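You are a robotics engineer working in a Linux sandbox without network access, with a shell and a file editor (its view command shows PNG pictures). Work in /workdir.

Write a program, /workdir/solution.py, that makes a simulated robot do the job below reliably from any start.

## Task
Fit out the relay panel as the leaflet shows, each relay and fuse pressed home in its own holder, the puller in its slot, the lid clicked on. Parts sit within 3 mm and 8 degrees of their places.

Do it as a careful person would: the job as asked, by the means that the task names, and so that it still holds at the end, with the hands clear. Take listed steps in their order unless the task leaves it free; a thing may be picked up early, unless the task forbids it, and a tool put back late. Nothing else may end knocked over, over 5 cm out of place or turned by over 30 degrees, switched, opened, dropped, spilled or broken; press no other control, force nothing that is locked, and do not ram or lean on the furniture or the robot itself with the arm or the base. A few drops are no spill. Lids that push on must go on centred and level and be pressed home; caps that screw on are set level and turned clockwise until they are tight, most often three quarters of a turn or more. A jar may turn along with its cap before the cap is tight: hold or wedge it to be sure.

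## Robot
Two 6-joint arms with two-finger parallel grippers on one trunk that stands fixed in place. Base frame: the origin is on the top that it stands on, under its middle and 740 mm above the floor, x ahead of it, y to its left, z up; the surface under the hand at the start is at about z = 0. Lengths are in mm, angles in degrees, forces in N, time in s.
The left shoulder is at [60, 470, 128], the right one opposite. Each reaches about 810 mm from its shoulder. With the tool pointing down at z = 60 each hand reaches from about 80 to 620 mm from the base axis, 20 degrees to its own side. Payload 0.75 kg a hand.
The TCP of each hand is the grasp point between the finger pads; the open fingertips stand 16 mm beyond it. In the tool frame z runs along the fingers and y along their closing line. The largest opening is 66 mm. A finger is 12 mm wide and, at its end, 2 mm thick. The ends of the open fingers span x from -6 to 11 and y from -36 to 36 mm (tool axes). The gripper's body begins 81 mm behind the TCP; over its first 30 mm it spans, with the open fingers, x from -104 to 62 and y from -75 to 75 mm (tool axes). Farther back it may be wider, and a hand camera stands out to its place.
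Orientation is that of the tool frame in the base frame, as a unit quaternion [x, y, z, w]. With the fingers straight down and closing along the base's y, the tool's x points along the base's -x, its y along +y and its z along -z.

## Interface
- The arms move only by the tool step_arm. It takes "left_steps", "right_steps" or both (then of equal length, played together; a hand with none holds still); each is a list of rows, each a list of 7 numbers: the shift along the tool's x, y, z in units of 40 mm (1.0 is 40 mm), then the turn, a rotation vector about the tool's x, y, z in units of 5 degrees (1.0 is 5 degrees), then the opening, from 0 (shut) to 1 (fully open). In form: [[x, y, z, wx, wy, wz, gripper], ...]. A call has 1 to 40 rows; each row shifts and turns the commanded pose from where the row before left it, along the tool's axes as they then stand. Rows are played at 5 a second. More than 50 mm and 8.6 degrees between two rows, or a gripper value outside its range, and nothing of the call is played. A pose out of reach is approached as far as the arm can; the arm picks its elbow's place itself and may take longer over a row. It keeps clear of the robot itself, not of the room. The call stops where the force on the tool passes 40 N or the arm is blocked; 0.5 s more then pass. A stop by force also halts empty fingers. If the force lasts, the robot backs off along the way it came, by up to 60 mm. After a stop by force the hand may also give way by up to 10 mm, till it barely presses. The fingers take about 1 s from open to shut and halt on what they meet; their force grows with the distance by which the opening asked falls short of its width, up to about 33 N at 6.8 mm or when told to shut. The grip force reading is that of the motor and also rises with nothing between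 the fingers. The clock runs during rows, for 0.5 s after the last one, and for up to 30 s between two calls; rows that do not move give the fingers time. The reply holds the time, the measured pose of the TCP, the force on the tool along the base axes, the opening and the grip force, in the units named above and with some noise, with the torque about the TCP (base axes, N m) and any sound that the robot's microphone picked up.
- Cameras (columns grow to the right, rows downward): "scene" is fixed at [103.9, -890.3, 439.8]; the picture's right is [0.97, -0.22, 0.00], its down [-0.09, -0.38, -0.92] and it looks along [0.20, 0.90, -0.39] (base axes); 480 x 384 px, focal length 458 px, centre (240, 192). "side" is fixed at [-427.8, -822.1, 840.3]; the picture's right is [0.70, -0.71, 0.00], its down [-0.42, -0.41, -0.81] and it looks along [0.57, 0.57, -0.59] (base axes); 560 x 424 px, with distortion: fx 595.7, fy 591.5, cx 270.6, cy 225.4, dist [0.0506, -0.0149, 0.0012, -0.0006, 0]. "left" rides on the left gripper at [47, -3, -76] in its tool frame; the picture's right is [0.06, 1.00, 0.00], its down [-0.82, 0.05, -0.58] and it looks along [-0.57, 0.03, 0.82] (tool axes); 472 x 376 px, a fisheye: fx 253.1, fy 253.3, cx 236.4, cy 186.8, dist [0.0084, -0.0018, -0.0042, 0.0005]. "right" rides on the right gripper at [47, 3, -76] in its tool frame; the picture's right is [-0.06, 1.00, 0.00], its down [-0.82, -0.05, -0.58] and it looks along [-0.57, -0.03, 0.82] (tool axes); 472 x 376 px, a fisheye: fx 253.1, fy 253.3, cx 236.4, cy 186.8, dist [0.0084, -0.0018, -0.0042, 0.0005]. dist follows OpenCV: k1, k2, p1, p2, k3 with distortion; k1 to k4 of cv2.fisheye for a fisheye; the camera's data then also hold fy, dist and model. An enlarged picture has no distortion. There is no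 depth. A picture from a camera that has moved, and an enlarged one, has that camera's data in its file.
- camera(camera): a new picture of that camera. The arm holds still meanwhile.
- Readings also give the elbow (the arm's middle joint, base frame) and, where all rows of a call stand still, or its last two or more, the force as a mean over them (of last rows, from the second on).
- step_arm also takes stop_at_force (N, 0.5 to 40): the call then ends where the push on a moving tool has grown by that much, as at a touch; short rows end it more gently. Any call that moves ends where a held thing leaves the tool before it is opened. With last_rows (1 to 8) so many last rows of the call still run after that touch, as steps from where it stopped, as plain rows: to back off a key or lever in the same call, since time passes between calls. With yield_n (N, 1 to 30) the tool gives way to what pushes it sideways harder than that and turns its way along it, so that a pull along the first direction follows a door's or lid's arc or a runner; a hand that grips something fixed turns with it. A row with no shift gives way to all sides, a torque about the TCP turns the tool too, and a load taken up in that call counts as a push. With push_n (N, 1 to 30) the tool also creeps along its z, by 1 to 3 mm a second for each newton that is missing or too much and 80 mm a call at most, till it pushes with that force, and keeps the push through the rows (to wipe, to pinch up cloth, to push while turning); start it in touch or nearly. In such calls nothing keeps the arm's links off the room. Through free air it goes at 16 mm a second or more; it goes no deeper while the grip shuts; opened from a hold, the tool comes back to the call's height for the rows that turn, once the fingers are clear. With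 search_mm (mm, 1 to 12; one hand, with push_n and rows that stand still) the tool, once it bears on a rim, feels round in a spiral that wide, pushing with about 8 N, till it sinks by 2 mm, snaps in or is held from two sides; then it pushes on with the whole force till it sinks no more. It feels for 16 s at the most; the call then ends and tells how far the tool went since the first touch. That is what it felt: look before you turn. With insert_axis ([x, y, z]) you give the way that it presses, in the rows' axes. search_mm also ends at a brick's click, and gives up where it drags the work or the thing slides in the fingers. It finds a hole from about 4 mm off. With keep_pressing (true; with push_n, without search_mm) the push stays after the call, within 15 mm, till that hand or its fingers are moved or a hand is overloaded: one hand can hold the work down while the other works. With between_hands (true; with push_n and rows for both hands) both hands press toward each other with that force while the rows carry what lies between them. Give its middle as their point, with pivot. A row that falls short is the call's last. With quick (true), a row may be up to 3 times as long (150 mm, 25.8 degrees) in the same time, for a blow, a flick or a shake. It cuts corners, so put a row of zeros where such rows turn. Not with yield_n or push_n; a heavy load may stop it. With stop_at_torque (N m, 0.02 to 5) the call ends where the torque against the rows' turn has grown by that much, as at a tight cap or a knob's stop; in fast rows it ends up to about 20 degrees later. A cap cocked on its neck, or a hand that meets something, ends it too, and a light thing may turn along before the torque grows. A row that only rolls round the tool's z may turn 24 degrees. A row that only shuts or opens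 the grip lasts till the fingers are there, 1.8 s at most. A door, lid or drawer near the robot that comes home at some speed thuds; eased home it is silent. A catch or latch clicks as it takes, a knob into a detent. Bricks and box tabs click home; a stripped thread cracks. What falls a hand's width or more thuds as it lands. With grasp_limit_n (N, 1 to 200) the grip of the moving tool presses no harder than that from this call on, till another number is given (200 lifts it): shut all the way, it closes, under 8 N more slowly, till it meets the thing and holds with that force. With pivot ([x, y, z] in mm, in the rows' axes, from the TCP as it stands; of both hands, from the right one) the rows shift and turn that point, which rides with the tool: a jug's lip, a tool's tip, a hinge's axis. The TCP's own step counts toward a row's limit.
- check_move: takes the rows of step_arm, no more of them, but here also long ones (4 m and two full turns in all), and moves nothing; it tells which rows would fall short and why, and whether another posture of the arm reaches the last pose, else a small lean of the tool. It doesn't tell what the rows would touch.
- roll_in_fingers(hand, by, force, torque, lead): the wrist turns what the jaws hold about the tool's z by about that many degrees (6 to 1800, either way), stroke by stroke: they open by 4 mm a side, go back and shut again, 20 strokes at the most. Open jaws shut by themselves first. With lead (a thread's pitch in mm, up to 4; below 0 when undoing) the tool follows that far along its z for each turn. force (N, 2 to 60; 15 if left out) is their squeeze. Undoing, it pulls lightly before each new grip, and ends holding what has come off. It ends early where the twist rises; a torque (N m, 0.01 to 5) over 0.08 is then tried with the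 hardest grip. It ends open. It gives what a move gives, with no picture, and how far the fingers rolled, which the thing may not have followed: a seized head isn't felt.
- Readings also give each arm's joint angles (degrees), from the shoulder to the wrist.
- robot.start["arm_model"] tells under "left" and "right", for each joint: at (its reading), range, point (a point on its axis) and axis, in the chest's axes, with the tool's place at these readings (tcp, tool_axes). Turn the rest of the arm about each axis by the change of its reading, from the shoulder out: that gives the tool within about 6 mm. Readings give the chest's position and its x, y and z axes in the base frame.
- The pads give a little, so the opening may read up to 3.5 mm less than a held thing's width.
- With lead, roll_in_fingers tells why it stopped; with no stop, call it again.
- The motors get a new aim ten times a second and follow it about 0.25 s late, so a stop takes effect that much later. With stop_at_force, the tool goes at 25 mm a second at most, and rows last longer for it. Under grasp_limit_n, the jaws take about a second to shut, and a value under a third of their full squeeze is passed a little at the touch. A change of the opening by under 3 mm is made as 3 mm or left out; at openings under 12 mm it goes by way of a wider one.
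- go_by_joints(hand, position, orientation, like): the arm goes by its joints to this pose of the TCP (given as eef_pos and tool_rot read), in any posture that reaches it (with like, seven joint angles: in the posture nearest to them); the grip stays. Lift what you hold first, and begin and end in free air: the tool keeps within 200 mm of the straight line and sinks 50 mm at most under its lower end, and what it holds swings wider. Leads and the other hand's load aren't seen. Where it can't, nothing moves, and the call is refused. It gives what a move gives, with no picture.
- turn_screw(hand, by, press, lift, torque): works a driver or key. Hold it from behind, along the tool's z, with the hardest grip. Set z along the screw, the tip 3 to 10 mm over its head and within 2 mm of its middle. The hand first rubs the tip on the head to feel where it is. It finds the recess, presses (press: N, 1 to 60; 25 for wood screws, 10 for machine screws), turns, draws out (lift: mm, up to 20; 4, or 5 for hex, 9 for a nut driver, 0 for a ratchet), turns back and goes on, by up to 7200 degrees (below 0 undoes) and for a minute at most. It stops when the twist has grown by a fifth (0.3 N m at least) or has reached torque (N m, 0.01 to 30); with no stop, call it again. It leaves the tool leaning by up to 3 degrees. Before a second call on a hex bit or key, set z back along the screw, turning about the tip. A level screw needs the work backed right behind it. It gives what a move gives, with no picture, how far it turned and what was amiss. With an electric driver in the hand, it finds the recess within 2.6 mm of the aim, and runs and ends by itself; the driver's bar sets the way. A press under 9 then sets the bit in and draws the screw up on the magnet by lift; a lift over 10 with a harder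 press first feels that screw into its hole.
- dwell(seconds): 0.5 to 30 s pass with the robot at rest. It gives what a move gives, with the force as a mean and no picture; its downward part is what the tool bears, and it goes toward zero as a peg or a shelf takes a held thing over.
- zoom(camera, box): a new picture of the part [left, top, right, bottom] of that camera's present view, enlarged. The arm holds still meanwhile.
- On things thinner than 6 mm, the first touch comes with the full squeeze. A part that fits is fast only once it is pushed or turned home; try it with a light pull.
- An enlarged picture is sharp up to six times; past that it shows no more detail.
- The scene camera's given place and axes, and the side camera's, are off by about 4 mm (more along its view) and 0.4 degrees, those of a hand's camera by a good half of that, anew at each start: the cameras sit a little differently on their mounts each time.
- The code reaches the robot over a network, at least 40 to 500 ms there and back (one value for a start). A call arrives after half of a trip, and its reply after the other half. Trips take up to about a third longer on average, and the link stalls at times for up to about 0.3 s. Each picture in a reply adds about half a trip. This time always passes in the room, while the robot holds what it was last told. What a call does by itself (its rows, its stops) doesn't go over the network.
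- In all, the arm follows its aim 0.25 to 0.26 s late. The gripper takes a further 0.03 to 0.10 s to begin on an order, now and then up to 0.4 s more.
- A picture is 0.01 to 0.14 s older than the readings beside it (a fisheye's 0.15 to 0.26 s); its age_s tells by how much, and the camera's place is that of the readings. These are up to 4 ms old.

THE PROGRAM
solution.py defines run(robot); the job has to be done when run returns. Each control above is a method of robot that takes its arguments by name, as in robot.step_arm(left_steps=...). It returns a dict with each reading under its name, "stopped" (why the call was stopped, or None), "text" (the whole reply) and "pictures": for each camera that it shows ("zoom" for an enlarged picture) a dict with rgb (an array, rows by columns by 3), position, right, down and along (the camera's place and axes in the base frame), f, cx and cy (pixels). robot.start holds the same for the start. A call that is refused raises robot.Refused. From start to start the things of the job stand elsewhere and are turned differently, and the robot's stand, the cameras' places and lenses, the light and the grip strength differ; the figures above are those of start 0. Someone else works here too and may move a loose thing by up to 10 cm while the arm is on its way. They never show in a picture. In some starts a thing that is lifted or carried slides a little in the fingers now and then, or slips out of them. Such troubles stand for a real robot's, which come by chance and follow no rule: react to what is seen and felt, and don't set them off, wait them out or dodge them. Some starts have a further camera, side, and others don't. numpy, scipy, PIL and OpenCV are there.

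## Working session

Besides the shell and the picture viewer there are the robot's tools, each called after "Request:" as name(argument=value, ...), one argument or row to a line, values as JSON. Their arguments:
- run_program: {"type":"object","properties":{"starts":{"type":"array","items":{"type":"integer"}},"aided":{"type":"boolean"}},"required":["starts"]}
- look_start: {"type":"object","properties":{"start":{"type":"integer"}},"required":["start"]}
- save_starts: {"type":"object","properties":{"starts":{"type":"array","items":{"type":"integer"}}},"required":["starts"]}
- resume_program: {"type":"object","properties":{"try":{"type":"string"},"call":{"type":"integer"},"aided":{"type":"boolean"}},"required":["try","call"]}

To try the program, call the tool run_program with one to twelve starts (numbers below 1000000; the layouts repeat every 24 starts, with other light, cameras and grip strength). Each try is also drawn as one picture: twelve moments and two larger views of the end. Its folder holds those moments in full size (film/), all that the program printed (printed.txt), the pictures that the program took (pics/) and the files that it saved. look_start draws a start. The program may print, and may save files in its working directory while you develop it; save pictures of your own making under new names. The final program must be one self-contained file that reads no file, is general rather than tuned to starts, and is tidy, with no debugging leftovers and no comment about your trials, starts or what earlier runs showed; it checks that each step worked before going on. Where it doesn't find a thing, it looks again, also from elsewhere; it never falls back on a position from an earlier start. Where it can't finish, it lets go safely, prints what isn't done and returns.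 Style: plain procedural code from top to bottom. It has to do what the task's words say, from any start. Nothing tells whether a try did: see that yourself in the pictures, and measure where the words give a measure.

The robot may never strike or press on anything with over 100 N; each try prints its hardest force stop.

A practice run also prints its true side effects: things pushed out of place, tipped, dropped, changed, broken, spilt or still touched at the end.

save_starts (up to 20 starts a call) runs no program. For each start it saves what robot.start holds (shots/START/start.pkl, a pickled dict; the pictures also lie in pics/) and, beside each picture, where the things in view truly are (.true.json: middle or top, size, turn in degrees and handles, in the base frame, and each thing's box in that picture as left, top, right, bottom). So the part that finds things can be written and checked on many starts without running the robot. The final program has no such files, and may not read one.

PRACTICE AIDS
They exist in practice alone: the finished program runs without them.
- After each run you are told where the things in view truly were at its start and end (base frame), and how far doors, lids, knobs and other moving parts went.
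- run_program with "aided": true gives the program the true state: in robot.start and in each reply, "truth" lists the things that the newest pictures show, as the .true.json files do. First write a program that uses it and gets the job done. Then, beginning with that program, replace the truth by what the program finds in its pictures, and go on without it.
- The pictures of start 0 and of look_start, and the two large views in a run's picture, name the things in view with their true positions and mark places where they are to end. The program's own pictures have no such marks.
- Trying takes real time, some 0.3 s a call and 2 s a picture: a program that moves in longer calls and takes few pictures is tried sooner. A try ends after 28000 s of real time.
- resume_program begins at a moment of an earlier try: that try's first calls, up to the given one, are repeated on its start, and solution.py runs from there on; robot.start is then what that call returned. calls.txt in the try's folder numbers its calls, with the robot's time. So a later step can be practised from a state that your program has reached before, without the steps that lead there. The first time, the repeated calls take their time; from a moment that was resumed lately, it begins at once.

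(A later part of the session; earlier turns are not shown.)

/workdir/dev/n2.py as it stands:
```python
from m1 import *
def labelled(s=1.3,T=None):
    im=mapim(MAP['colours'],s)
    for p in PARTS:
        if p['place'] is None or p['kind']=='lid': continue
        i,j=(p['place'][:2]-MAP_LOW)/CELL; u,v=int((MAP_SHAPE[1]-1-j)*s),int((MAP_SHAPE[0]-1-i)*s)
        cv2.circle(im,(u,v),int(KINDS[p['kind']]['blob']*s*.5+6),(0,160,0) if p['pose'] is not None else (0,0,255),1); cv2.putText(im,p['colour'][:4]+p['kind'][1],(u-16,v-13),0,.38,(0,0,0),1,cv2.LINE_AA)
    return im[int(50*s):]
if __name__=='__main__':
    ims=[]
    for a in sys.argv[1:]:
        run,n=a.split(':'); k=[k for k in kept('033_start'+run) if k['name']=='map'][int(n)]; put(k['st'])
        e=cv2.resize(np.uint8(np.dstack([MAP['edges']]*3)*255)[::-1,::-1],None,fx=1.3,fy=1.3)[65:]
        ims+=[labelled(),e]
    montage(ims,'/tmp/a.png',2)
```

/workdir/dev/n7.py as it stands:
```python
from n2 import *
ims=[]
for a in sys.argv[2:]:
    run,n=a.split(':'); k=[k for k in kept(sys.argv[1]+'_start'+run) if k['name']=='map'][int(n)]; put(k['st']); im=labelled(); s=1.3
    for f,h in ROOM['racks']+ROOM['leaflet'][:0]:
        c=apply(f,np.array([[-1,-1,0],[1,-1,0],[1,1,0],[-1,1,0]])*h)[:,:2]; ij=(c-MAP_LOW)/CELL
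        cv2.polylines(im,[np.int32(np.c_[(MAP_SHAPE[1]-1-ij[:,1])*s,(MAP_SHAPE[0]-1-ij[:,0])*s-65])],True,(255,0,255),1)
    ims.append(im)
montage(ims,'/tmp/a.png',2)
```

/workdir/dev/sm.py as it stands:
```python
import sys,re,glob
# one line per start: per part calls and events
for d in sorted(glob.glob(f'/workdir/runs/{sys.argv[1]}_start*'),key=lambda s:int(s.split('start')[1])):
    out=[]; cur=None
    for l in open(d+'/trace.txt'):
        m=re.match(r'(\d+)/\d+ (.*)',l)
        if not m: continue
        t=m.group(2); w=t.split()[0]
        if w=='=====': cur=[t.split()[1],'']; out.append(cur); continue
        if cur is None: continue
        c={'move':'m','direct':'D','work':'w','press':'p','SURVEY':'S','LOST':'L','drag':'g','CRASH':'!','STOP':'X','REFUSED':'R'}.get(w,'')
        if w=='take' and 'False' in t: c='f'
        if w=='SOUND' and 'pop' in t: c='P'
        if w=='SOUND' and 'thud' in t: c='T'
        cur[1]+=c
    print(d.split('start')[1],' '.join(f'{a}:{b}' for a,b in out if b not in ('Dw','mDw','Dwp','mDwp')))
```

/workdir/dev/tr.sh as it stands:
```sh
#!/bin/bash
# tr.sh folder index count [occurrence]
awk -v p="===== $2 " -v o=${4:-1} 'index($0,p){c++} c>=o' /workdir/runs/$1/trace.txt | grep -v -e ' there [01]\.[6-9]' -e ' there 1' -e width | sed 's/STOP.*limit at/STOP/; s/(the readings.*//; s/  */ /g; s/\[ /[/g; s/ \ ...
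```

Request:
run_program(
  starts=[18,19,20,21,22,23,39,41,56,57,28,34],
)

```text
start 18: the program ran to its end; ended at 3117 s after 1809 calls; force stops 0; side effects: none; picture: runs/037_start18/film.png
truly, at the start (base frame, mm): fuse puller middle [251.0, 160.0, 22.0], turned -90.0 degrees; black relay middle [423.0, -175.0, 14.0], turned -116.0 degrees; yellow relay middle [31.0, -168.0, 14.0], turned -37.0 degrees; grey relay middle [453.0, -69.0, 14.0], turned -127.0 degrees; small brown relay middle [264.0, -449.0, 8.0], turned -128.0 degrees; small blue relay middle [248.0, -509.0, 8.0], turned 2.0 degrees; large blue fuse middle [311.0, -168.0, 10.0], turned 35.0 degrees; large orange fuse middle [361.0, -291.0, 4.0], turned 34.0 degrees; large red fuse middle [376.0, -442.0, 4.0], turned -3.0 degrees; large green fuse middle [205.0, -352.0, 4.0], turned 167.0 degrees; small orange fuse middle [439.0, -13.0, 3.0], turned 160.0 degrees; small red fuse middle [163.0, -35.0, 3.0], turned 33.0 degrees; small blue fuse middle [401.0, -122.0, 3.0], turned -153.0 degrees; small yellow fuse middle [64.0, 224.0, 3.0], turned -72.0 degrees; small red fuse middle [331.0, 295.0, 3.0], turned -56.0 degrees; small green fuse middle [198.0, 258.0, 3.0], turned 28.0 degrees
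truly, at the end (base frame, mm): fuse puller middle [291.0, -124.0, 38.0], turned -90.0 degrees; black relay middle [333.0, 54.0, 42.0], turned -90.0 degrees; yellow relay middle [333.0, 7.0, 42.0], turned -90.0 degrees; grey relay middle [333.0, -40.0, 42.0], turned -90.0 degrees; small brown relay middle [333.0, -81.0, 43.0], turned 180.0 degrees; small blue relay middle [333.0, -118.0, 42.0], turned 180.0 degrees; large blue fuse middle [291.0, 52.0, 39.0], turned -90.0 degrees; large orange fuse middle [291.0, 5.0, 39.0], turned -90.0 degrees; large red fuse middle [291.0, -40.0, 39.0], turned -90.0 degrees; large green fuse middle [291.0, -86.0, 38.0], turned -90.0 degrees; small orange fuse middle [256.0, 62.0, 37.0], turned -180.0 degrees; small red fuse middle [163.0, -35.0, 3.0], turned 33.0 degrees; small blue fuse middle [256.0, -99.0, 37.0], turned 180.0 degrees; small yellow fuse middle [256.0, -7.0, 37.0], turned 0.0 degrees; small red fuse middle [331.0, 295.0, 3.0], turned -56.0 degrees; small green fuse middle [256.0, -53.0, 38.0], turned 0.0 degrees
Not done: small red fuse, small red fuse, small white fuse, lid
calls 1809 clock 3117 real 2475 cpu 217

start 19: the program ran to its end; ended at 3203 s after 2273 calls; force stops 2, the hardest at 41 N; side effects: none; picture: runs/037_start19/film.png
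truly, at the start (base frame, mm): fuse puller middle [253.0, 269.0, 22.0], turned -90.0 degrees; black relay middle [417.0, -33.0, 14.0], turned 23.0 degrees; yellow relay middle [402.0, -256.0, 14.0], turned -126.0 degrees; grey relay middle [201.0, 120.0, 17.0], turned -180.0 degrees; small brown relay middle [359.0, -183.0, 8.0], turned -47.0 degrees; small blue relay middle [164.0, -125.0, 8.0], turned -84.0 degrees; large blue fuse middle [150.0, -325.0, 4.0], turned -156.0 degrees; large orange fuse middle [383.0, -125.0, 4.0], turned 165.0 degrees; large red fuse middle [321.0, -391.0, 4.0], turned -3.0 degrees; large green fuse middle [95.0, -152.0, 4.0], turned 16.0 degrees; small orange fuse middle [124.0, 181.0, 3.0], turned -87.0 degrees; small red fuse middle [192.0, 329.0, 3.0], turned 84.0 degrees; small blue fuse middle [385.0, 249.0, 3.0], turned 140.0 degrees; small yellow fuse middle [431.0, 199.0, 3.0], turned 101.0 degrees; small red fuse middle [111.0, 315.0, 3.0], turned -167.0 degrees; small green fuse middle [432.0, 153.0, 3.0], turned 18.0 degrees
truly, at the end (base frame, mm): fuse puller middle [291.0, -24.0, 38.0], turned -90.0 degrees; black relay middle [333.0, 154.0, 42.0], turned -90.0 degrees; yellow relay middle [333.0, 107.0, 42.0], turned -90.0 degrees; grey relay middle [333.0, 60.0, 42.0], turned -90.0 degrees; small brown relay middle [333.0, 19.0, 42.0], turned 180.0 degrees; small blue relay middle [333.0, -18.0, 42.0], turned -180.0 degrees; large blue fuse middle [291.0, 152.0, 39.0], turned -90.0 degrees; large orange fuse middle [291.0, 106.0, 38.0], turned -90.0 degrees; large red fuse middle [291.0, 60.0, 39.0], turned -90.0 degrees; large green fuse middle [291.0, 14.0, 39.0], turned -90.0 degrees; small orange fuse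 middle [255.0, 162.0, 37.0], turned 0.0 degrees; small red fuse middle [256.0, 70.0, 37.0], turned 0.0 degrees; small blue fuse middle [256.0, 1.0, 37.0], turned 0.0 degrees; small yellow fuse middle [256.0, 93.0, 37.0], turned 0.0 degrees; small red fuse middle [256.0, 139.0, 37.0], turned 0.0 degrees; small green fuse middle [256.0, 47.0, 37.0], turned 180.0 degrees
The panel is fitted out and closed.
calls 2273 clock 3203 real 2715 cpu 226

start 20: the program ran to its end; ended at 5862 s after 4289 calls; force stops 1, the hardest at 40 N; side effects: none; picture: runs/037_start20/film.png
truly, at the start (base frame, mm): fuse puller middle [253.0, 269.0, 22.0], turned -90.0 degrees; black relay middle [184.0, 66.0, 14.0], turned 165.0 degrees; yellow relay middle [360.0, -170.0, 14.0], turned 149.0 degrees; grey relay middle [410.0, 75.0, 14.0], turned 104.0 degrees; small brown relay middle [320.0, -312.0, 8.0], turned 149.0 degrees; small blue relay middle [84.0, -193.0, 8.0], turned 21.0 degrees; large blue fuse middle [378.0, -50.0, 8.0], turned -50.0 degrees; large orange fuse middle [270.0, 212.0, 10.0], turned -96.0 degrees; large red fuse middle [408.0, -308.0, 4.0], turned 89.0 degrees; large green fuse middle [181.0, -106.0, 4.0], turned 168.0 degrees; small orange fuse middle [163.0, 377.0, 3.0], turned -120.0 degrees; small red fuse middle [327.0, 208.0, 9.0], turned -49.0 degrees; small blue fuse middle [123.0, -24.0, 3.0], turned -169.0 degrees; small yellow fuse middle [209.0, 168.0, 3.0], turned -175.0 degrees; small red fuse middle [379.0, 259.0, 3.0], turned 108.0 degrees; small green fuse middle [198.0, 427.0, 3.0], turned 61.0 degrees
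truly, at the end (base frame, mm): fuse puller middle [253.0, 269.0, 22.0], turned -90.0 degrees; black relay middle [417.0, -2.0, 14.0], turned -11.0 degrees; yellow relay middle [333.0, 154.0, 42.0], turned -90.0 degrees; grey relay middle [333.0, 107.0, 42.0], turned 90.0 degrees; small brown relay middle [333.0, 64.0, 42.0], turned -180.0 degrees; small blue relay middle [459.0, -381.0, 8.0], turned -2.0 degrees; large blue fuse middle [371.0, -94.0, 4.0], turned -76.0 degrees; large orange fuse middle [270.0, 212.0, 10.0], turned -96.0 degrees; large red fuse middle [306.0, 45.0, 41.0], turned -32.0 degrees; large green fuse middle [181.0, -106.0, 4.0], turned 168.0 degrees; small orange fuse middle [163.0, 377.0, 3.0], turned -120.0 degrees; small red fuse middle [327.0, 208.0, 9.0], turned -49.0 degrees; small blue fuse middle [123.0, -24.0, 3.0], turned -169.0 degrees; small yellow fuse middle [209.0, 168.0, 3.0], turned -175.0 degrees; small red fuse middle [379.0, 259.0, 3.0], turned 108.0 degrees; small green fuse middle [198.0, 427.0, 3.0], turned 61.0 degrees
late
calls 4290 clock 5862 real 5203 cpu 502

start 21: the program ran to its end; ended at 2514 s after 1737 calls; force stops 0; side effects: none; picture: runs/037_start21/film.png
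truly, at the start (base frame, mm): fuse puller middle [252.0, 286.0, 22.0], turned -90.0 degrees; black relay middle [204.0, 45.0, 14.0], turned 70.0 degrees; yellow relay middle [423.0, -169.0, 14.0], turned -56.0 degrees; grey relay middle [106.0, 71.0, 14.0], turned -103.0 degrees; small brown relay middle [142.0, 8.0, 8.0], turned 68.0 degrees; small blue relay middle [427.0, 10.0, 8.0], turned 1.0 degrees; large blue fuse middle [423.0, -56.0, 4.0], turned -13.0 degrees; large orange fuse middle [391.0, -352.0, 4.0], turned 102.0 degrees; large red fuse middle [140.0, -343.0, 4.0], turned 127.0 degrees; large green fuse middle [133.0, -143.0, 4.0], turned -135.0 degrees; small orange fuse middle [342.0, 370.0, 3.0], turned 143.0 degrees; small red fuse middle [359.0, 306.0, 3.0], turned 75.0 degrees; small blue fuse middle [373.0, 218.0, 6.0], turned 37.0 degrees; small yellow fuse middle [101.0, 140.0, 3.0], turned -133.0 degrees; small red fuse middle [374.0, 43.0, 5.0], turned 90.0 degrees; small green fuse middle [174.0, 324.0, 3.0], turned -104.0 degrees
truly, at the end (base frame, mm): fuse puller middle [291.0, -24.0, 38.0], turned -90.0 degrees; black relay middle [333.0, 154.0, 42.0], turned 90.0 degrees; yellow relay middle [333.0, 107.0, 42.0], turned -90.0 degrees; grey relay middle [333.0, 61.0, 42.0], turned 90.0 degrees; small brown relay middle [333.0, 19.0, 42.0], turned -180.0 degrees; small blue relay middle [333.0, -18.0, 42.0], turned 180.0 degrees; large blue fuse middle [291.0, 152.0, 39.0], turned 90.0 degrees; large orange fuse middle [291.0, 106.0, 39.0], turned -90.0 degrees; large red fuse middle [291.0, 60.0, 39.0], turned -90.0 degrees; large green fuse middle [291.0, 14.0, 39.0], turned -90.0 degrees; small orange fuse middle [256.0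, 162.0, 37.0], turned 0.0 degrees; small red fuse middle [256.0, 139.0, 37.0], turned 0.0 degrees; small blue fuse middle [256.0, 1.0, 37.0], turned 0.0 degrees; small yellow fuse middle [256.0, 93.0, 37.0], turned 180.0 degrees; small red fuse middle [256.0, 70.0, 37.0], turned 0.0 degrees; small green fuse middle [256.0, 47.0, 37.0], turned 0.0 degrees
The panel is fitted out and closed.
calls 1737 clock 2514 real 2071 cpu 148

start 22: the program ran to its end; ended at 2427 s after 1902 calls; force stops 1, the hardest at 40 N; side effects: none; picture: runs/037_start22/film.png
truly, at the start (base frame, mm): fuse puller middle [248.0, 228.0, 22.0], turned -79.0 degrees; black relay middle [352.0, -464.0, 14.0], turned 134.0 degrees; yellow relay middle [382.0, -151.0, 14.0], turned -112.0 degrees; grey relay middle [364.0, -254.0, 14.0], turned 146.0 degrees; small brown relay middle [423.0, -214.0, 8.0], turned -10.0 degrees; small blue relay middle [142.0, -319.0, 8.0], turned 82.0 degrees; large blue fuse middle [115.0, -81.0, 4.0], turned 18.0 degrees; large orange fuse middle [211.0, -26.0, 8.0], turned -170.0 degrees; large red fuse middle [121.0, -222.0, 4.0], turned 146.0 degrees; large green fuse middle [414.0, 24.0, 4.0], turned 90.0 degrees; small orange fuse middle [398.0, 195.0, 3.0], turned -77.0 degrees; small red fuse middle [328.0, 160.0, 9.0], turned -76.0 degrees; small blue fuse middle [285.0, 174.0, 6.0], turned 98.0 degrees; small yellow fuse middle [214.0, 137.0, 5.0], turned -99.0 degrees; small red fuse middle [497.0, 236.0, 3.0], turned 2.0 degrees; small green fuse middle [356.0, 246.0, 3.0], turned 19.0 degrees
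truly, at the end (base frame, mm): fuse puller middle [291.0, -74.0, 38.0], turned 90.0 degrees; black relay middle [333.0, 104.0, 42.0], turned -90.0 degrees; yellow relay middle [333.0, 57.0, 42.0], turned -90.0 degrees; grey relay middle [333.0, 10.0, 42.0], turned -90.0 degrees; small brown relay middle [333.0, -31.0, 42.0], turned -180.0 degrees; small blue relay middle [333.0, -68.0, 42.0], turned 180.0 degrees; large blue fuse middle [291.0, 102.0, 39.0], turned 90.0 degrees; large orange fuse middle [291.0, 56.0, 39.0], turned -90.0 degrees; large red fuse middle [291.0, 10.0, 39.0], turned 90.0 degrees; large green fuse middle [291.0, -36.0, 39.0], turned 90.0 degrees; small orange fuse middle [256.0, 112.0, 37.0], turned 0.0 degrees; small red fuse middle [256.0, 20.0, 37.0], turned 0.0 degrees; small blue fuse middle [256.0, -49.0, 37.0], turned 0.0 degrees; small yellow fuse middle [256.0, 43.0, 37.0], turned 0.0 degrees; small red fuse middle [256.0, 89.0, 37.0], turned 0.0 degrees; small green fuse middle [256.0, -3.0, 37.0], turned 0.0 degrees
The panel is fitted out and closed.
calls 1902 clock 2427 real 2041 cpu 111

start 23: the program ran to its end; ended at 3201 s after 1964 calls; force stops 0; side effects: none; picture: runs/037_start23/film.png
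truly, at the start (base frame, mm): fuse puller middle [203.0, 219.0, 22.0], turned -90.0 degrees; black relay middle [77.0, -231.0, 14.0], turned 35.0 degrees; yellow relay middle [378.0, -356.0, 14.0], turned -98.0 degrees; grey relay middle [124.0, -62.0, 14.0], turned -178.0 degrees; small brown relay middle [370.0, -96.0, 8.0], turned 55.0 degrees; small blue relay middle [269.0, -404.0, 8.0], turned 14.0 degrees; large blue fuse middle [308.0, -294.0, 4.0], turned -138.0 degrees; large orange fuse middle [374.0, -25.0, 4.0], turned 128.0 degrees; large red fuse middle [66.0, -139.0, 4.0], turned 123.0 degrees; large green fuse middle [388.0, -157.0, 4.0], turned -163.0 degrees; small orange fuse middle [118.0, 208.0, 3.0], turned -14.0 degrees; small red fuse middle [67.0, 319.0, 3.0], turned 127.0 degrees; small blue fuse middle [220.0, 175.0, 3.0], turned 92.0 degrees; small yellow fuse middle [92.0, 18.0, 3.0], turned 172.0 degrees; small red fuse middle [357.0, 112.0, 3.0], turned -160.0 degrees; small green fuse middle [96.0, 267.0, 3.0], turned 170.0 degrees
truly, at the end (base frame, mm): fuse puller middle [241.0, -74.0, 38.0], turned -90.0 degrees; black relay middle [283.0, 104.0, 42.0], turned -90.0 degrees; yellow relay middle [283.0, 57.0, 42.0], turned -90.0 degrees; grey relay middle [283.0, 10.0, 42.0], turned -90.0 degrees; small brown relay middle [283.0, -31.0, 42.0], turned -180.0 degrees; small blue relay middle [283.0, -68.0, 42.0], turned 180.0 degrees; large blue fuse middle [241.0, 102.0, 38.0], turned -90.0 degrees; large orange fuse middle [241.0, 56.0, 39.0], turned -90.0 degrees; large red fuse middle [241.0, 9.0, 39.0], turned -90.0 degrees; large green fuse middle [241.0, -36.0, 39.0], turned -90.0 degrees; small orange fuse middle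 [206.0, 112.0, 37.0], turned 0.0 degrees; small red fuse middle [206.0, 89.0, 37.0], turned 0.0 degrees; small blue fuse middle [206.0, 66.0, 37.0], turned 0.0 degrees; small yellow fuse middle [206.0, 43.0, 37.0], turned 180.0 degrees; small red fuse middle [206.0, 20.0, 37.0], turned 0.0 degrees; small green fuse middle [206.0, -3.0, 37.0], turned 0.0 degrees
The panel is fitted out and closed.
calls 1964 clock 3200 real 2524 cpu 139

start 39: the program ran to its end; ended at 2708 s after 1676 calls; force stops 0; side effects: none; picture: runs/037_start39/film.png
truly, at the start (base frame, mm): fuse puller middle [123.0, 134.0, 22.0], turned -121.0 degrees; black relay middle [102.0, -114.0, 14.0], turned 20.0 degrees; yellow relay middle [457.0, -181.0, 14.0], turned 69.0 degrees; grey relay middle [458.0, -2.0, 14.0], turned 161.0 degrees; small brown relay middle [314.0, -490.0, 8.0], turned 131.0 degrees; small blue relay middle [418.0, -446.0, 8.0], turned 44.0 degrees; large blue fuse middle [190.0, -287.0, 4.0], turned -116.0 degrees; large orange fuse middle [370.0, -388.0, 4.0], turned -137.0 degrees; large red fuse middle [357.0, -217.0, 4.0], turned 102.0 degrees; large green fuse middle [406.0, -310.0, 4.0], turned 124.0 degrees; small orange fuse middle [630.0, 115.0, 3.0], turned -166.0 degrees; small red fuse middle [312.0, 362.0, 3.0], turned 45.0 degrees; small blue fuse middle [346.0, -173.0, 10.0], turned 109.0 degrees; small yellow fuse middle [381.0, -29.0, 5.0], turned -168.0 degrees; small red fuse middle [168.0, -26.0, 3.0], turned -70.0 degrees; small green fuse middle [180.0, -144.0, 3.0], turned 11.0 degrees
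truly, at the end (base frame, mm): fuse puller middle [291.0, -124.0, 38.0], turned -90.0 degrees; black relay middle [333.0, 54.0, 42.0], turned -90.0 degrees; yellow relay middle [333.0, 7.0, 42.0], turned -90.0 degrees; grey relay middle [333.0, -40.0, 42.0], turned 90.0 degrees; small brown relay middle [333.0, -81.0, 42.0], turned -180.0 degrees; small blue relay middle [333.0, -118.0, 42.0], turned 180.0 degrees; large blue fuse middle [291.0, 52.0, 39.0], turned -90.0 degrees; large orange fuse middle [291.0, 6.0, 38.0], turned 90.0 degrees; large red fuse middle [291.0, -40.0, 39.0], turned -90.0 degrees; large green fuse middle [291.0, -86.0, 39.0], turned -90.0 degrees; small orange fuse middle [256.0, 62.0, 37.0], turned 0.0 degrees; small red fuse middle [256.0, 39.0, 37.0], turned 0.0 degrees; small blue fuse middle [256.0, -99.0, 37.0], turned -180.0 degrees; small yellow fuse middle [256.0, -7.0, 37.0], turned 180.0 degrees; small red fuse middle [256.0, -30.0, 37.0], turned 180.0 degrees; small green fuse middle [256.0, -53.0, 38.0], turned 180.0 degrees
The panel is fitted out and closed.
calls 1676 clock 2708 real 2098 cpu 107

start 41: the program ran to its end; ended at 3045 s after 1938 calls; force stops 0; side effects: none; picture: runs/037_start41/film.png
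truly, at the start (base frame, mm): fuse puller middle [203.0, 219.0, 22.0], turned -90.0 degrees; black relay middle [308.0, -285.0, 14.0], turned -166.0 degrees; yellow relay middle [360.0, -231.0, 14.0], turned 23.0 degrees; grey relay middle [371.0, 14.0, 14.0], turned -85.0 degrees; small brown relay middle [142.0, -133.0, 8.0], turned -88.0 degrees; small blue relay middle [371.0, -102.0, 8.0], turned -88.0 degrees; large blue fuse middle [377.0, -397.0, 4.0], turned -57.0 degrees; large orange fuse middle [54.0, -197.0, 4.0], turned 106.0 degrees; large red fuse middle [161.0, -255.0, 4.0], turned 170.0 degrees; large green fuse middle [257.0, -116.0, 10.0], turned -43.0 degrees; small orange fuse middle [-8.0, 105.0, 3.0], turned 56.0 degrees; small red fuse middle [212.0, 162.0, 9.0], turned -143.0 degrees; small blue fuse middle [350.0, 335.0, 3.0], turned 99.0 degrees; small yellow fuse middle [41.0, 171.0, 3.0], turned 91.0 degrees; small red fuse middle [14.0, 276.0, 3.0], turned -86.0 degrees; small green fuse middle [114.0, 20.0, 3.0], turned -179.0 degrees
truly, at the end (base frame, mm): fuse puller middle [241.0, -74.0, 38.0], turned -90.0 degrees; black relay middle [283.0, 104.0, 42.0], turned -90.0 degrees; yellow relay middle [283.0, 57.0, 42.0], turned -90.0 degrees; grey relay middle [283.0, 10.0, 42.0], turned -90.0 degrees; small brown relay middle [283.0, -31.0, 42.0], turned -180.0 degrees; small blue relay middle [283.0, -68.0, 42.0], turned 180.0 degrees; large blue fuse middle [241.0, 102.0, 39.0], turned -90.0 degrees; large orange fuse middle [241.0, 56.0, 38.0], turned -90.0 degrees; large red fuse middle [241.0, 10.0, 39.0], turned -90.0 degrees; large green fuse middle [241.0, -36.0, 38.0], turned -90.0 degrees; small orange fuse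 middle [-42.0, 136.0, 3.0], turned 57.0 degrees; small red fuse middle [206.0, 20.0, 37.0], turned 0.0 degrees; small blue fuse middle [206.0, -49.0, 37.0], turned 0.0 degrees; small yellow fuse middle [206.0, 43.0, 38.0], turned 0.0 degrees; small red fuse middle [206.0, 89.0, 37.0], turned 0.0 degrees; small green fuse middle [206.0, -3.0, 37.0], turned 0.0 degrees
Not done: small orange fuse, lid
calls 1938 clock 3045 real 2605 cpu 273

start 56: the program ran to its end; ended at 2728 s after 1813 calls; force stops 0; side effects: none; picture: runs/037_start56/film.png
truly, at the start (base frame, mm): fuse puller middle [253.0, 169.0, 22.0], turned -90.0 degrees; black relay middle [74.0, -306.0, 14.0], turned 169.0 degrees; yellow relay middle [174.0, -169.0, 14.0], turned 123.0 degrees; grey relay middle [443.0, -98.0, 14.0], turned 110.0 degrees; small brown relay middle [118.0, -74.0, 8.0], turned 97.0 degrees; small blue relay middle [62.0, -217.0, 8.0], turned -19.0 degrees; large blue fuse middle [211.0, -414.0, 4.0], turned 92.0 degrees; large orange fuse middle [439.0, 9.0, 4.0], turned -80.0 degrees; large red fuse middle [414.0, -278.0, 4.0], turned 147.0 degrees; large green fuse middle [357.0, -337.0, 4.0], turned -24.0 degrees; small orange fuse middle [165.0, 163.0, 3.0], turned 86.0 degrees; small red fuse middle [457.0, 65.0, 3.0], turned 127.0 degrees; small blue fuse middle [379.0, -112.0, 6.0], turned 13.0 degrees; small yellow fuse middle [331.0, 412.0, 3.0], turned 86.0 degrees; small red fuse middle [178.0, 427.0, 3.0], turned -79.0 degrees; small green fuse middle [78.0, 194.0, 3.0], turned -168.0 degrees
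truly, at the end (base frame, mm): fuse puller middle [291.0, -124.0, 38.0], turned -90.0 degrees; black relay middle [333.0, 54.0, 42.0], turned -90.0 degrees; yellow relay middle [333.0, 7.0, 42.0], turned -90.0 degrees; grey relay middle [333.0, -41.0, 42.0], turned -90.0 degrees; small brown relay middle [333.0, -81.0, 42.0], turned -180.0 degrees; small blue relay middle [333.0, -118.0, 42.0], turned 180.0 degrees; large blue fuse middle [291.0, 52.0, 39.0], turned 90.0 degrees; large orange fuse middle [291.0, 5.0, 39.0], turned 90.0 degrees; large red fuse middle [291.0, -41.0, 39.0], turned -90.0 degrees; large green fuse middle [291.0, -86.0, 39.0], turned 90.0 degrees; small orange fuse middle [256.0, 62.0, 37.0], turned 0.0 degrees; small red fuse middle [256.0, 39.0, 37.0], turned 180.0 degrees; small blue fuse middle [256.0, -99.0, 37.0], turned 180.0 degrees; small yellow fuse middle [256.0, -7.0, 37.0], turned 0.0 degrees; small red fuse middle [256.0, -30.0, 38.0], turned 0.0 degrees; small green fuse middle [256.0, -53.0, 37.0], turned 0.0 degrees
The panel is fitted out and closed.
calls 1813 clock 2728 real 2087 cpu 98

start 57: the program ran to its end; ended at 2737 s after 1747 calls; force stops 0; side effects: none; picture: runs/037_start57/film.png
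truly, at the start (base frame, mm): fuse puller middle [253.0, 278.0, 22.0], turned -96.0 degrees; black relay middle [412.0, 139.0, 14.0], turned -109.0 degrees; yellow relay middle [136.0, -229.0, 14.0], turned -164.0 degrees; grey relay middle [415.0, -42.0, 14.0], turned -138.0 degrees; small brown relay middle [429.0, -249.0, 8.0], turned -57.0 degrees; small blue relay middle [343.0, -80.0, 13.0], turned -28.0 degrees; large blue fuse middle [517.0, -268.0, 4.0], turned 51.0 degrees; large orange fuse middle [166.0, -56.0, 4.0], turned 67.0 degrees; large red fuse middle [225.0, -72.0, 13.0], turned -155.0 degrees; large green fuse middle [351.0, -388.0, 4.0], turned -86.0 degrees; small orange fuse middle [190.0, 407.0, 3.0], turned -7.0 degrees; small red fuse middle [115.0, 141.0, 3.0], turned -66.0 degrees; small blue fuse middle [182.0, 17.0, 3.0], turned -1.0 degrees; small yellow fuse middle [152.0, 76.0, 3.0], turned -60.0 degrees; small red fuse middle [197.0, 95.0, 3.0], turned 60.0 degrees; small green fuse middle [85.0, 293.0, 3.0], turned 4.0 degrees
truly, at the end (base frame, mm): fuse puller middle [291.0, -24.0, 38.0], turned 90.0 degrees; black relay middle [333.0, 154.0, 42.0], turned 90.0 degrees; yellow relay middle [333.0, 107.0, 42.0], turned -90.0 degrees; grey relay middle [333.0, 60.0, 42.0], turned -90.0 degrees; small brown relay middle [333.0, 19.0, 42.0], turned -180.0 degrees; small blue relay middle [333.0, -18.0, 42.0], turned -180.0 degrees; large blue fuse middle [291.0, 152.0, 39.0], turned 90.0 degrees; large orange fuse middle [291.0, 106.0, 40.0], turned -90.0 degrees; large red fuse middle [291.0, 60.0, 39.0], turned 90.0 degrees; large green fuse middle [291.0, 14.0, 39.0], turned -90.0 degrees; small orange fuse middle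 [256.0, 162.0, 37.0], turned 0.0 degrees; small red fuse middle [256.0, 139.0, 37.0], turned 0.0 degrees; small blue fuse middle [256.0, 1.0, 37.0], turned 180.0 degrees; small yellow fuse middle [256.0, 93.0, 37.0], turned 0.0 degrees; small red fuse middle [256.0, 70.0, 38.0], turned 0.0 degrees; small green fuse middle [256.0, 47.0, 37.0], turned 0.0 degrees
The panel is fitted out and closed.
calls 1747 clock 2737 real 2143 cpu 120

start 28: the program ran to its end; ended at 2870 s after 1819 calls; force stops 0; side effects: none; picture: runs/037_start28/film.png
truly, at the start (base frame, mm): fuse puller middle [248.0, 170.0, 22.0], turned -90.0 degrees; black relay middle [411.0, -185.0, 14.0], turned -20.0 degrees; yellow relay middle [362.0, -402.0, 14.0], turned 92.0 degrees; grey relay middle [168.0, 21.0, 14.0], turned -138.0 degrees; small brown relay middle [121.0, -231.0, 8.0], turned 35.0 degrees; small blue relay middle [184.0, -39.0, 8.0], turned -85.0 degrees; large blue fuse middle [176.0, -338.0, 4.0], turned 75.0 degrees; large orange fuse middle [415.0, -254.0, 4.0], turned 2.0 degrees; large red fuse middle [198.0, -460.0, 4.0], turned 55.0 degrees; large green fuse middle [394.0, -129.0, 4.0], turned -24.0 degrees; small orange fuse middle [304.0, 394.0, 3.0], turned -41.0 degrees; small red fuse middle [72.0, 169.0, 3.0], turned 9.0 degrees; small blue fuse middle [352.0, 157.0, 3.0], turned -133.0 degrees; small yellow fuse middle [98.0, 236.0, 3.0], turned -10.0 degrees; small red fuse middle [336.0, 284.0, 3.0], turned -94.0 degrees; small green fuse middle [391.0, 84.0, 3.0], turned 126.0 degrees
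truly, at the end (base frame, mm): fuse puller middle [291.0, -124.0, 38.0], turned -90.0 degrees; black relay middle [333.0, 54.0, 42.0], turned -90.0 degrees; yellow relay middle [333.0, 7.0, 42.0], turned -90.0 degrees; grey relay middle [333.0, -40.0, 42.0], turned 90.0 degrees; small brown relay middle [333.0, -81.0, 42.0], turned -180.0 degrees; small blue relay middle [333.0, -118.0, 42.0], turned 180.0 degrees; large blue fuse middle [291.0, 52.0, 40.0], turned -90.0 degrees; large orange fuse middle [291.0, 6.0, 39.0], turned -90.0 degrees; large red fuse middle [291.0, -40.0, 38.0], turned -90.0 degrees; large green fuse middle [291.0, -86.0, 39.0], turned -90.0 degrees; small orange fuse middle [256.0, 62.0, 37.0], turned 0.0 degrees; small red fuse middle [508.0, 118.0, 3.0], turned -19.0 degrees; small blue fuse middle [256.0, -99.0, 38.0], turned 0.0 degrees; small yellow fuse middle [256.0, -7.0, 37.0], turned 0.0 degrees; small red fuse middle [256.0, 39.0, 37.0], turned 0.0 degrees; small green fuse middle [256.0, -53.0, 37.0], turned 0.0 degrees
Not done: small red fuse, lid
calls 1819 clock 2870 real 2402 cpu 237

start 34: the program ran to its end; ended at 3220 s after 1887 calls; force stops 0; side effects: none; picture: runs/037_start34/film.png
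truly, at the start (base frame, mm): fuse puller middle [253.0, 169.0, 22.0], turned -90.0 degrees; black relay middle [63.0, -315.0, 14.0], turned -117.0 degrees; yellow relay middle [398.0, -414.0, 14.0], turned -59.0 degrees; grey relay middle [436.0, -497.0, 14.0], turned 64.0 degrees; small brown relay middle [122.0, -262.0, 8.0], turned 12.0 degrees; small blue relay middle [408.0, -297.0, 8.0], turned 162.0 degrees; large blue fuse middle [178.0, -218.0, 4.0], turned -92.0 degrees; large orange fuse middle [391.0, -24.0, 4.0], turned 94.0 degrees; large red fuse middle [150.0, 10.0, 4.0], turned -138.0 degrees; large green fuse middle [189.0, -358.0, 4.0], turned 92.0 degrees; small orange fuse middle [252.0, 390.0, 3.0], turned 30.0 degrees; small red fuse middle [19.0, 167.0, 3.0], turned -104.0 degrees; small blue fuse middle [173.0, 178.0, 3.0], turned 171.0 degrees; small yellow fuse middle [401.0, 140.0, 3.0], turned -13.0 degrees; small red fuse middle [199.0, 10.0, 3.0], turned 177.0 degrees; small green fuse middle [359.0, 363.0, 3.0], turned 172.0 degrees
truly, at the end (base frame, mm): fuse puller middle [291.0, -124.0, 38.0], turned -90.0 degrees; black relay middle [333.0, 54.0, 42.0], turned -90.0 degrees; yellow relay middle [333.0, 7.0, 42.0], turned -90.0 degrees; grey relay middle [333.0, -41.0, 42.0], turned -90.0 degrees; small brown relay middle [333.0, -82.0, 42.0], turned 180.0 degrees; small blue relay middle [333.0, -118.0, 42.0], turned -180.0 degrees; large blue fuse middle [291.0, 52.0, 38.0], turned -90.0 degrees; large orange fuse middle [291.0, 5.0, 39.0], turned 90.0 degrees; large red fuse middle [291.0, -40.0, 39.0], turned -90.0 degrees; large green fuse middle [291.0, -86.0, 38.0], turned 90.0 degrees; small orange fuse middle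 [256.0, 62.0, 37.0], turned 0.0 degrees; small red fuse middle [256.0, 39.0, 37.0], turned 0.0 degrees; small blue fuse middle [256.0, 16.0, 37.0], turned 0.0 degrees; small yellow fuse middle [256.0, -7.0, 37.0], turned 0.0 degrees; small red fuse middle [256.0, -30.0, 37.0], turned 180.0 degrees; small green fuse middle [256.0, -53.0, 37.0], turned 0.0 degrees
Not done: small white fuse, lid
calls 1887 clock 3220 real 2576 cpu 220
```

```bash
cd /workdir/dev; python3 sm.py 037 | cut -c1-330; head -3 /workdir/runs/037_start20/trace.txt; for s in 18 19 21 22 23 39 41 56 57 28 34; do grep sights /workdir/runs/037_start$s/trace.txt; done; grep -h sights /workdir/runs/036_start*/trace.txt
```

```text
18 2:mDww 4:mSmDwp 10: 13: 15:mDSS 10: 13: 15:SS
19 14:mDwwwDwp 15:mDwXpXpSTS 16:mDwwwwp 15:SSmDwwp
20 0:mmmDwpSmmmmmmmmmmmm 1:mDXwp 3:mDwpp 4:SDwwwwwDwwwwwmDwwwwwwDwwwwwDwwwwwgDwwwwwwDwwmDwwwwwwDwwwwwwDwwwwwwgDwwwwwwDwwwww 5:mfmfmfmfmfgDfDfmfDfDfgmfmfmfmf 6: 7:mDDmDwPpmDwpSmDwpSmDwPpSmmDDwPpSm
21 3:SDwp 13:mDwwp 16:mXTLSDwp
22 12:mDwwww 13:mDwwwwwwDw 16:mDwXpp 17:mXTLSDwp
23 0:mDwwwwwp 5:mmDw 6:mDwww 10:mDwwww 12:mXTLSDwww 15:mDDwp 16:mDwwp
28 7:DDwp 10:mXLSmDww 11:DDwp 12:XmDwp 13:gSS 13:
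34 5:mXLSDDwp 6:mmmDwp 10:mDwwp 12:mXLSmDwp 15:mDSS 15:SS
39 4:Dwww 5:mDwwp 13:mDwwp
41 2:mDwww 9:gggggggggggSggggg 9:gggg
56 13:gmDwp 16:gDwp
57 5:mDDmDw 9:DDwp 16:Dwwwpp
60/126 sights 15 0.91 [297.3 118.2  34. ]
60/126 ===== 0 black relay
64/144 see cube black 1.32 0.12 [191.6  66.1  13.6]
66/157 sights 20 0.67 [293.  -30.3  34. ]
66/137 sights 21 0.83 [292.8  71.8  34. ]
66/138 sights 21 0.78 [291.7  69.4  34. ]
66/135 sights 21 0.84 [298.4  22.4  34. ]
66/159 sights 22 0.81 [246.1  19.9  34. ]
66/158 sights 20 0.82 [296.  -27.5  34. ]
66/137 sights 22 0.86 [247.9  20.5  34. ]
66/153 sights 20 0.75 [296.3 -31.7  34. ]
66/147 sights 25 0.75 [295.2  69.2  34. ]
66/147 sights 20 0.83 [293.3 -31.6  34. ]
66/152 sights 21 0.74 [295.9 -32.3  34. ]
66/138 sights 22 0.78 [298.3  69.5  34. ]
66/151 sights 22 0.85 [295.   71.3  34. ]
66/139 sights 22 0.83 [297.4 -30.2  34. ]
66/150 sights 20 0.79 [295.9 -27.4  34. ]
66/139 sights 22 0.89 [295.5  69.4  34. ]
66/145 sights 20 0.79 [248.1  20.7  34. ]
66/150 sights 22 0.66 [298.8  70.3  34. ]
66/142 sights 22 0.75 [298.7  68.   34. ]
66/143 sights 24 0.99 [297.4  74.6  34. ]
66/147 sights 21 0.65 [296.2 -31.6  34. ]
66/156 sights 23 0.65 [295.2  69.6  34. ]
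66/148 sights 20 0.67 [291.9 -31.2  34. ]
```

```bash
cd /workdir/dev; python3 n7.py 037 20:0 18:0 18:2 34:1
```

```text
(no output)
```

View /tmp/a.png

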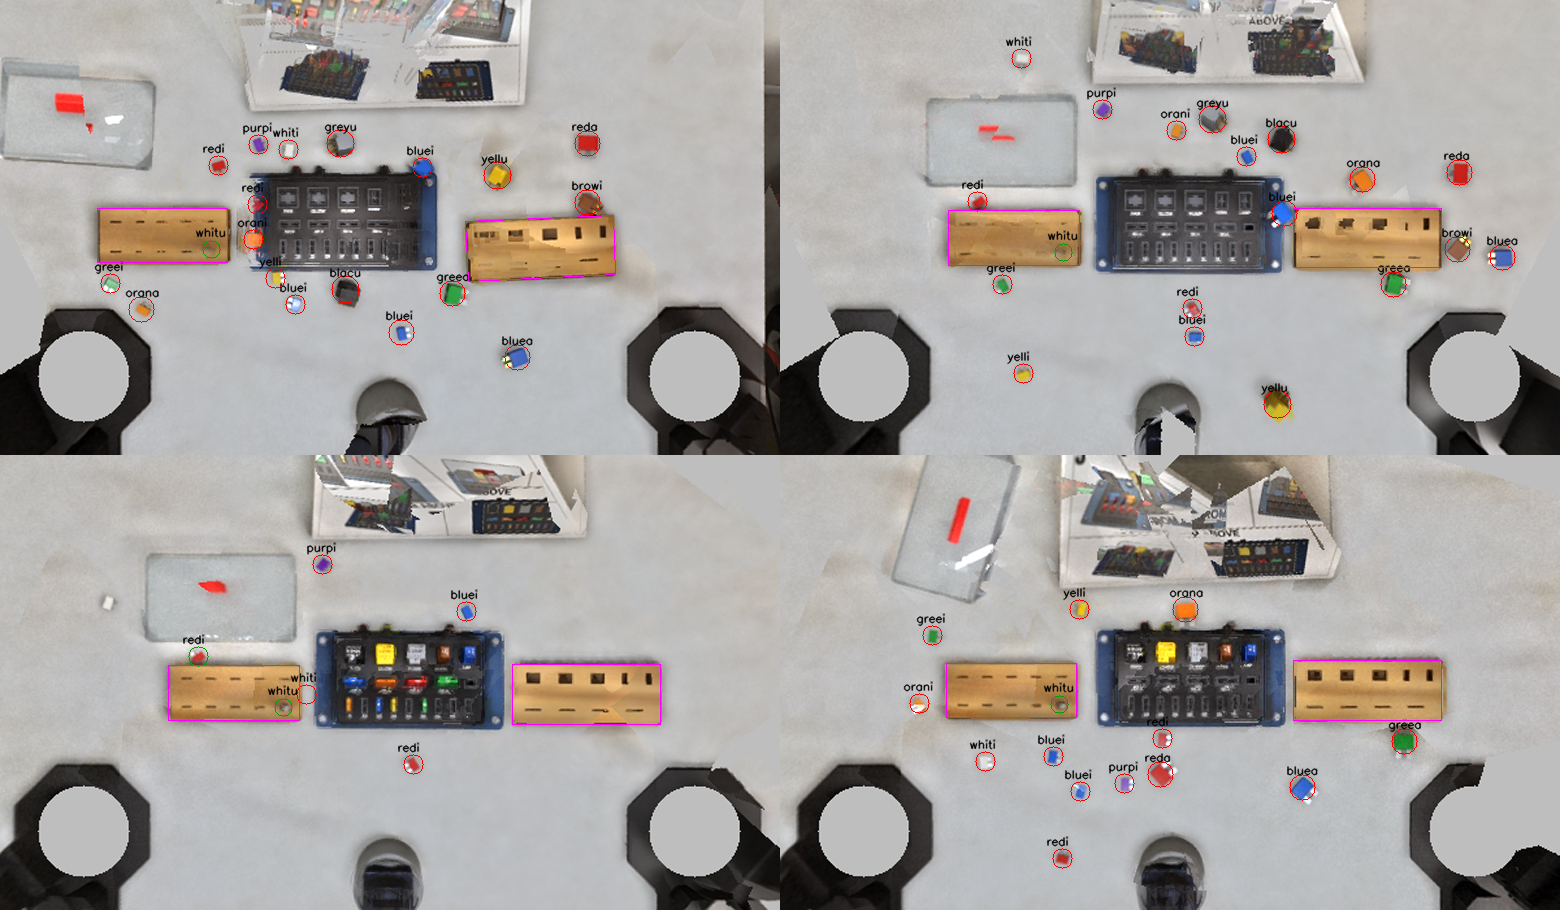

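```bash
cd /workdir/dev; ./tr.sh 037_start18 15 30; echo; ./tr.sh 037_start34 15 22; echo;  ./tr.sh 037_start41 9 14; echo; ./tr.sh 037_start28 13 16
```

```text
1252 ===== 15 small white fuse
1257 see mini white 1.02 0.19 [549. 225.9 1.1]
1257 move left 3.43 0.22 0 [414. 432. 2.5]
1265 take left True [-0.1 -0.4 0.2] 29.10
1278 see mini white 0.97 0.23 [412. 432.6 1.1]
1280 see mini white 0.92 0.18 [412. 432.6 1.]
1280 direct left 1.29 52
1282 there 0.51 [0.4 0.1 -0.4]
1286 see mini white 0.79 0.13 [412.1 432.8 7.]
1288 see mini white 0.84 0.14 [412.2 432.8 3.2]
1288 SURVEY
1326 see maxi orange 0.56 0.06 [265.9 150.4 13.2]
1328 see mini white 0.52 0.02 [274.5 128.9 15.7]
1332 see cube yellow 0.74 0.07 [301.2 149.2 11.1]
1334 see mini white 0.50 0.00 [330.2 120.8 2.3]
1338 see mini white 0.81 0.10 [412.2 432.5 5.9]
1340 see mini white 0.83 0.11 [412.1 432.6 3.6]
1345 see mini red 1.29 0.23 [162.9 -36.8 2.4]
1349 see mini blue 1.43 0.32 [397.2 -120.4 2.8]
1354 see mini purple 1.12 0.19 [470.7 102.1 3.6]
1354 SURVEY
1392 see mini white 0.49 0.01 [268.1 120.9 -1.1]
1394 see mini white 0.43 0.03 [234.9 121.2 -0.9]
1398 see mini white 0.52 0.02 [346.1 283.6 -1.6]
1400 see mini white 0.54 0.04 [342.6 280.1 17.9]
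1404 see mini white 0.52 0.01 [371.5 135.1 20.1]
1406 see mini white 0.46 0.01 [378.9 136.1 2.4]
1406 ===== 16 small blue fuse
1411 see mini blue 1.46 0.31 [397.1 -120.2 3.3]
1411 move right 3.31 0.42 0 [426. -360. 2.5]

1414 ===== 15 small white fuse
1418 see mini white 1.06 0.28 [165.7 285.7 2.1]
1418 move left 3.62 0.26 0 [318. 420. 2.5]
1427 take left True [0.3 0. 0.5] 29.10
1443 see mini white 0.67 0.06 [317.6 419.5 6.8]
1445 see mini white 0.95 0.18 [317.7 419.3 1.1]
1445 direct left 1.40 52
1447 there 0.53 [0.6 0. -0.4]
1451 see mini white 0.72 0.10 [317.7 419.4 6.3]
1453 see mini white 0.76 0.10 [317.6 419.3 3.9]
1453 SURVEY
1491 see mini yellow 0.99 0.23 [318.3 419.1 1.5]
1496 see cube grey 0.17 0.01 [676.8 -336.6 20.5]
1498 see mini yellow 0.20 0.01 [666. -335.1 9.7]
1503 see maxi blue 0.67 0.05 [268.9 101.5 1.]
1505 see mini white 0.41 0.03 [252. 119.6 3.5]
1509 see mini blue 1.27 0.29 [120.7 135.9 2.7]
1513 see mini purple 1.15 0.24 [131.8 67.6 2.9]
1513 SURVEY
1552 see mini white 0.58 0.01 [270.2 -183.5 7.2]
1554 see mini white 0.53 0.01 [267.5 -183.7 0.8]
1558 see mini white 0.40 0.02 [230.1 -183.4 6.8]

874 ===== 9 small orange fuse
879 see mini orange 1.34 0.39 [-2.5 104.9 1.6]
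885 drag left [45. 0. 0.] [-3.3 0.9 -4.2]
890 see cube grey 0.19 0.02 [26.5 108.5 20.5]
892 see cube grey 0.21 0.02 [29.8 114.2 18.8]
896 see mini orange 1.39 0.32 [-4.4 108.6 1.8]
902 drag left [42.3 -15.4 0.] [-5.6 1.6 -4.6]
907 see cube grey 0.18 0.01 [24.1 90.9 22.2]
909 see cube grey 0.20 0.00 [20.1 103. 11.5]
913 see mini orange 1.40 0.33 [-6.1 110. 1.3]
920 drag left [45. 0. 0.] [-0.6 -0.6 -4.6]
925 see cube grey 0.18 0.01 [16.4 110.7 -13.3]
927 see mini white 0.34 0.04 [10.7 114.9 13.7]
931 see mini orange 1.35 0.34 [-7.6 111.7 2.2]

1184 ===== 13 small red fuse
1188 see mini red 0.55 0.01 [369.1 417.7 2.5]
1190 see mini red 1.23 0.23 [365.8 417.8 5.9]
1197 drag left [-22.5 -39. 0.] [6.4 1.9 1.1]
1202 see micro brown 0.02 0.01 [358.5 374.2 7.8]
1204 see mini orange 0.04 0.00 [356.6 395.8 21.]
1208 see cube black 0.11 0.00 [356.6 412.5 14.1]
1210 see cube black 0.02 0.00 [377.8 398.5 13.5]
1214 see mini blue 0.54 0.26 [351.6 160.6 1.8]
1216 see mini blue 0.82 0.10 [349.4 157.9 -0.2]
1220 see mini green 0.27 0.05 [391.1 85.5 2.5]
1222 see mini green 0.64 0.04 [394. 81.5 6.5]
1226 see mini white 0.62 0.23 [163.3 77. 2.1]
1228 see mini white 0.63 0.09 [163.1 76.8 0.4]
1232 see cube black 0.07 0.00 [226.2 122.6 15.5]
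1234 see cube black 0.64 0.09 [248.6 109.3 16.6]
```

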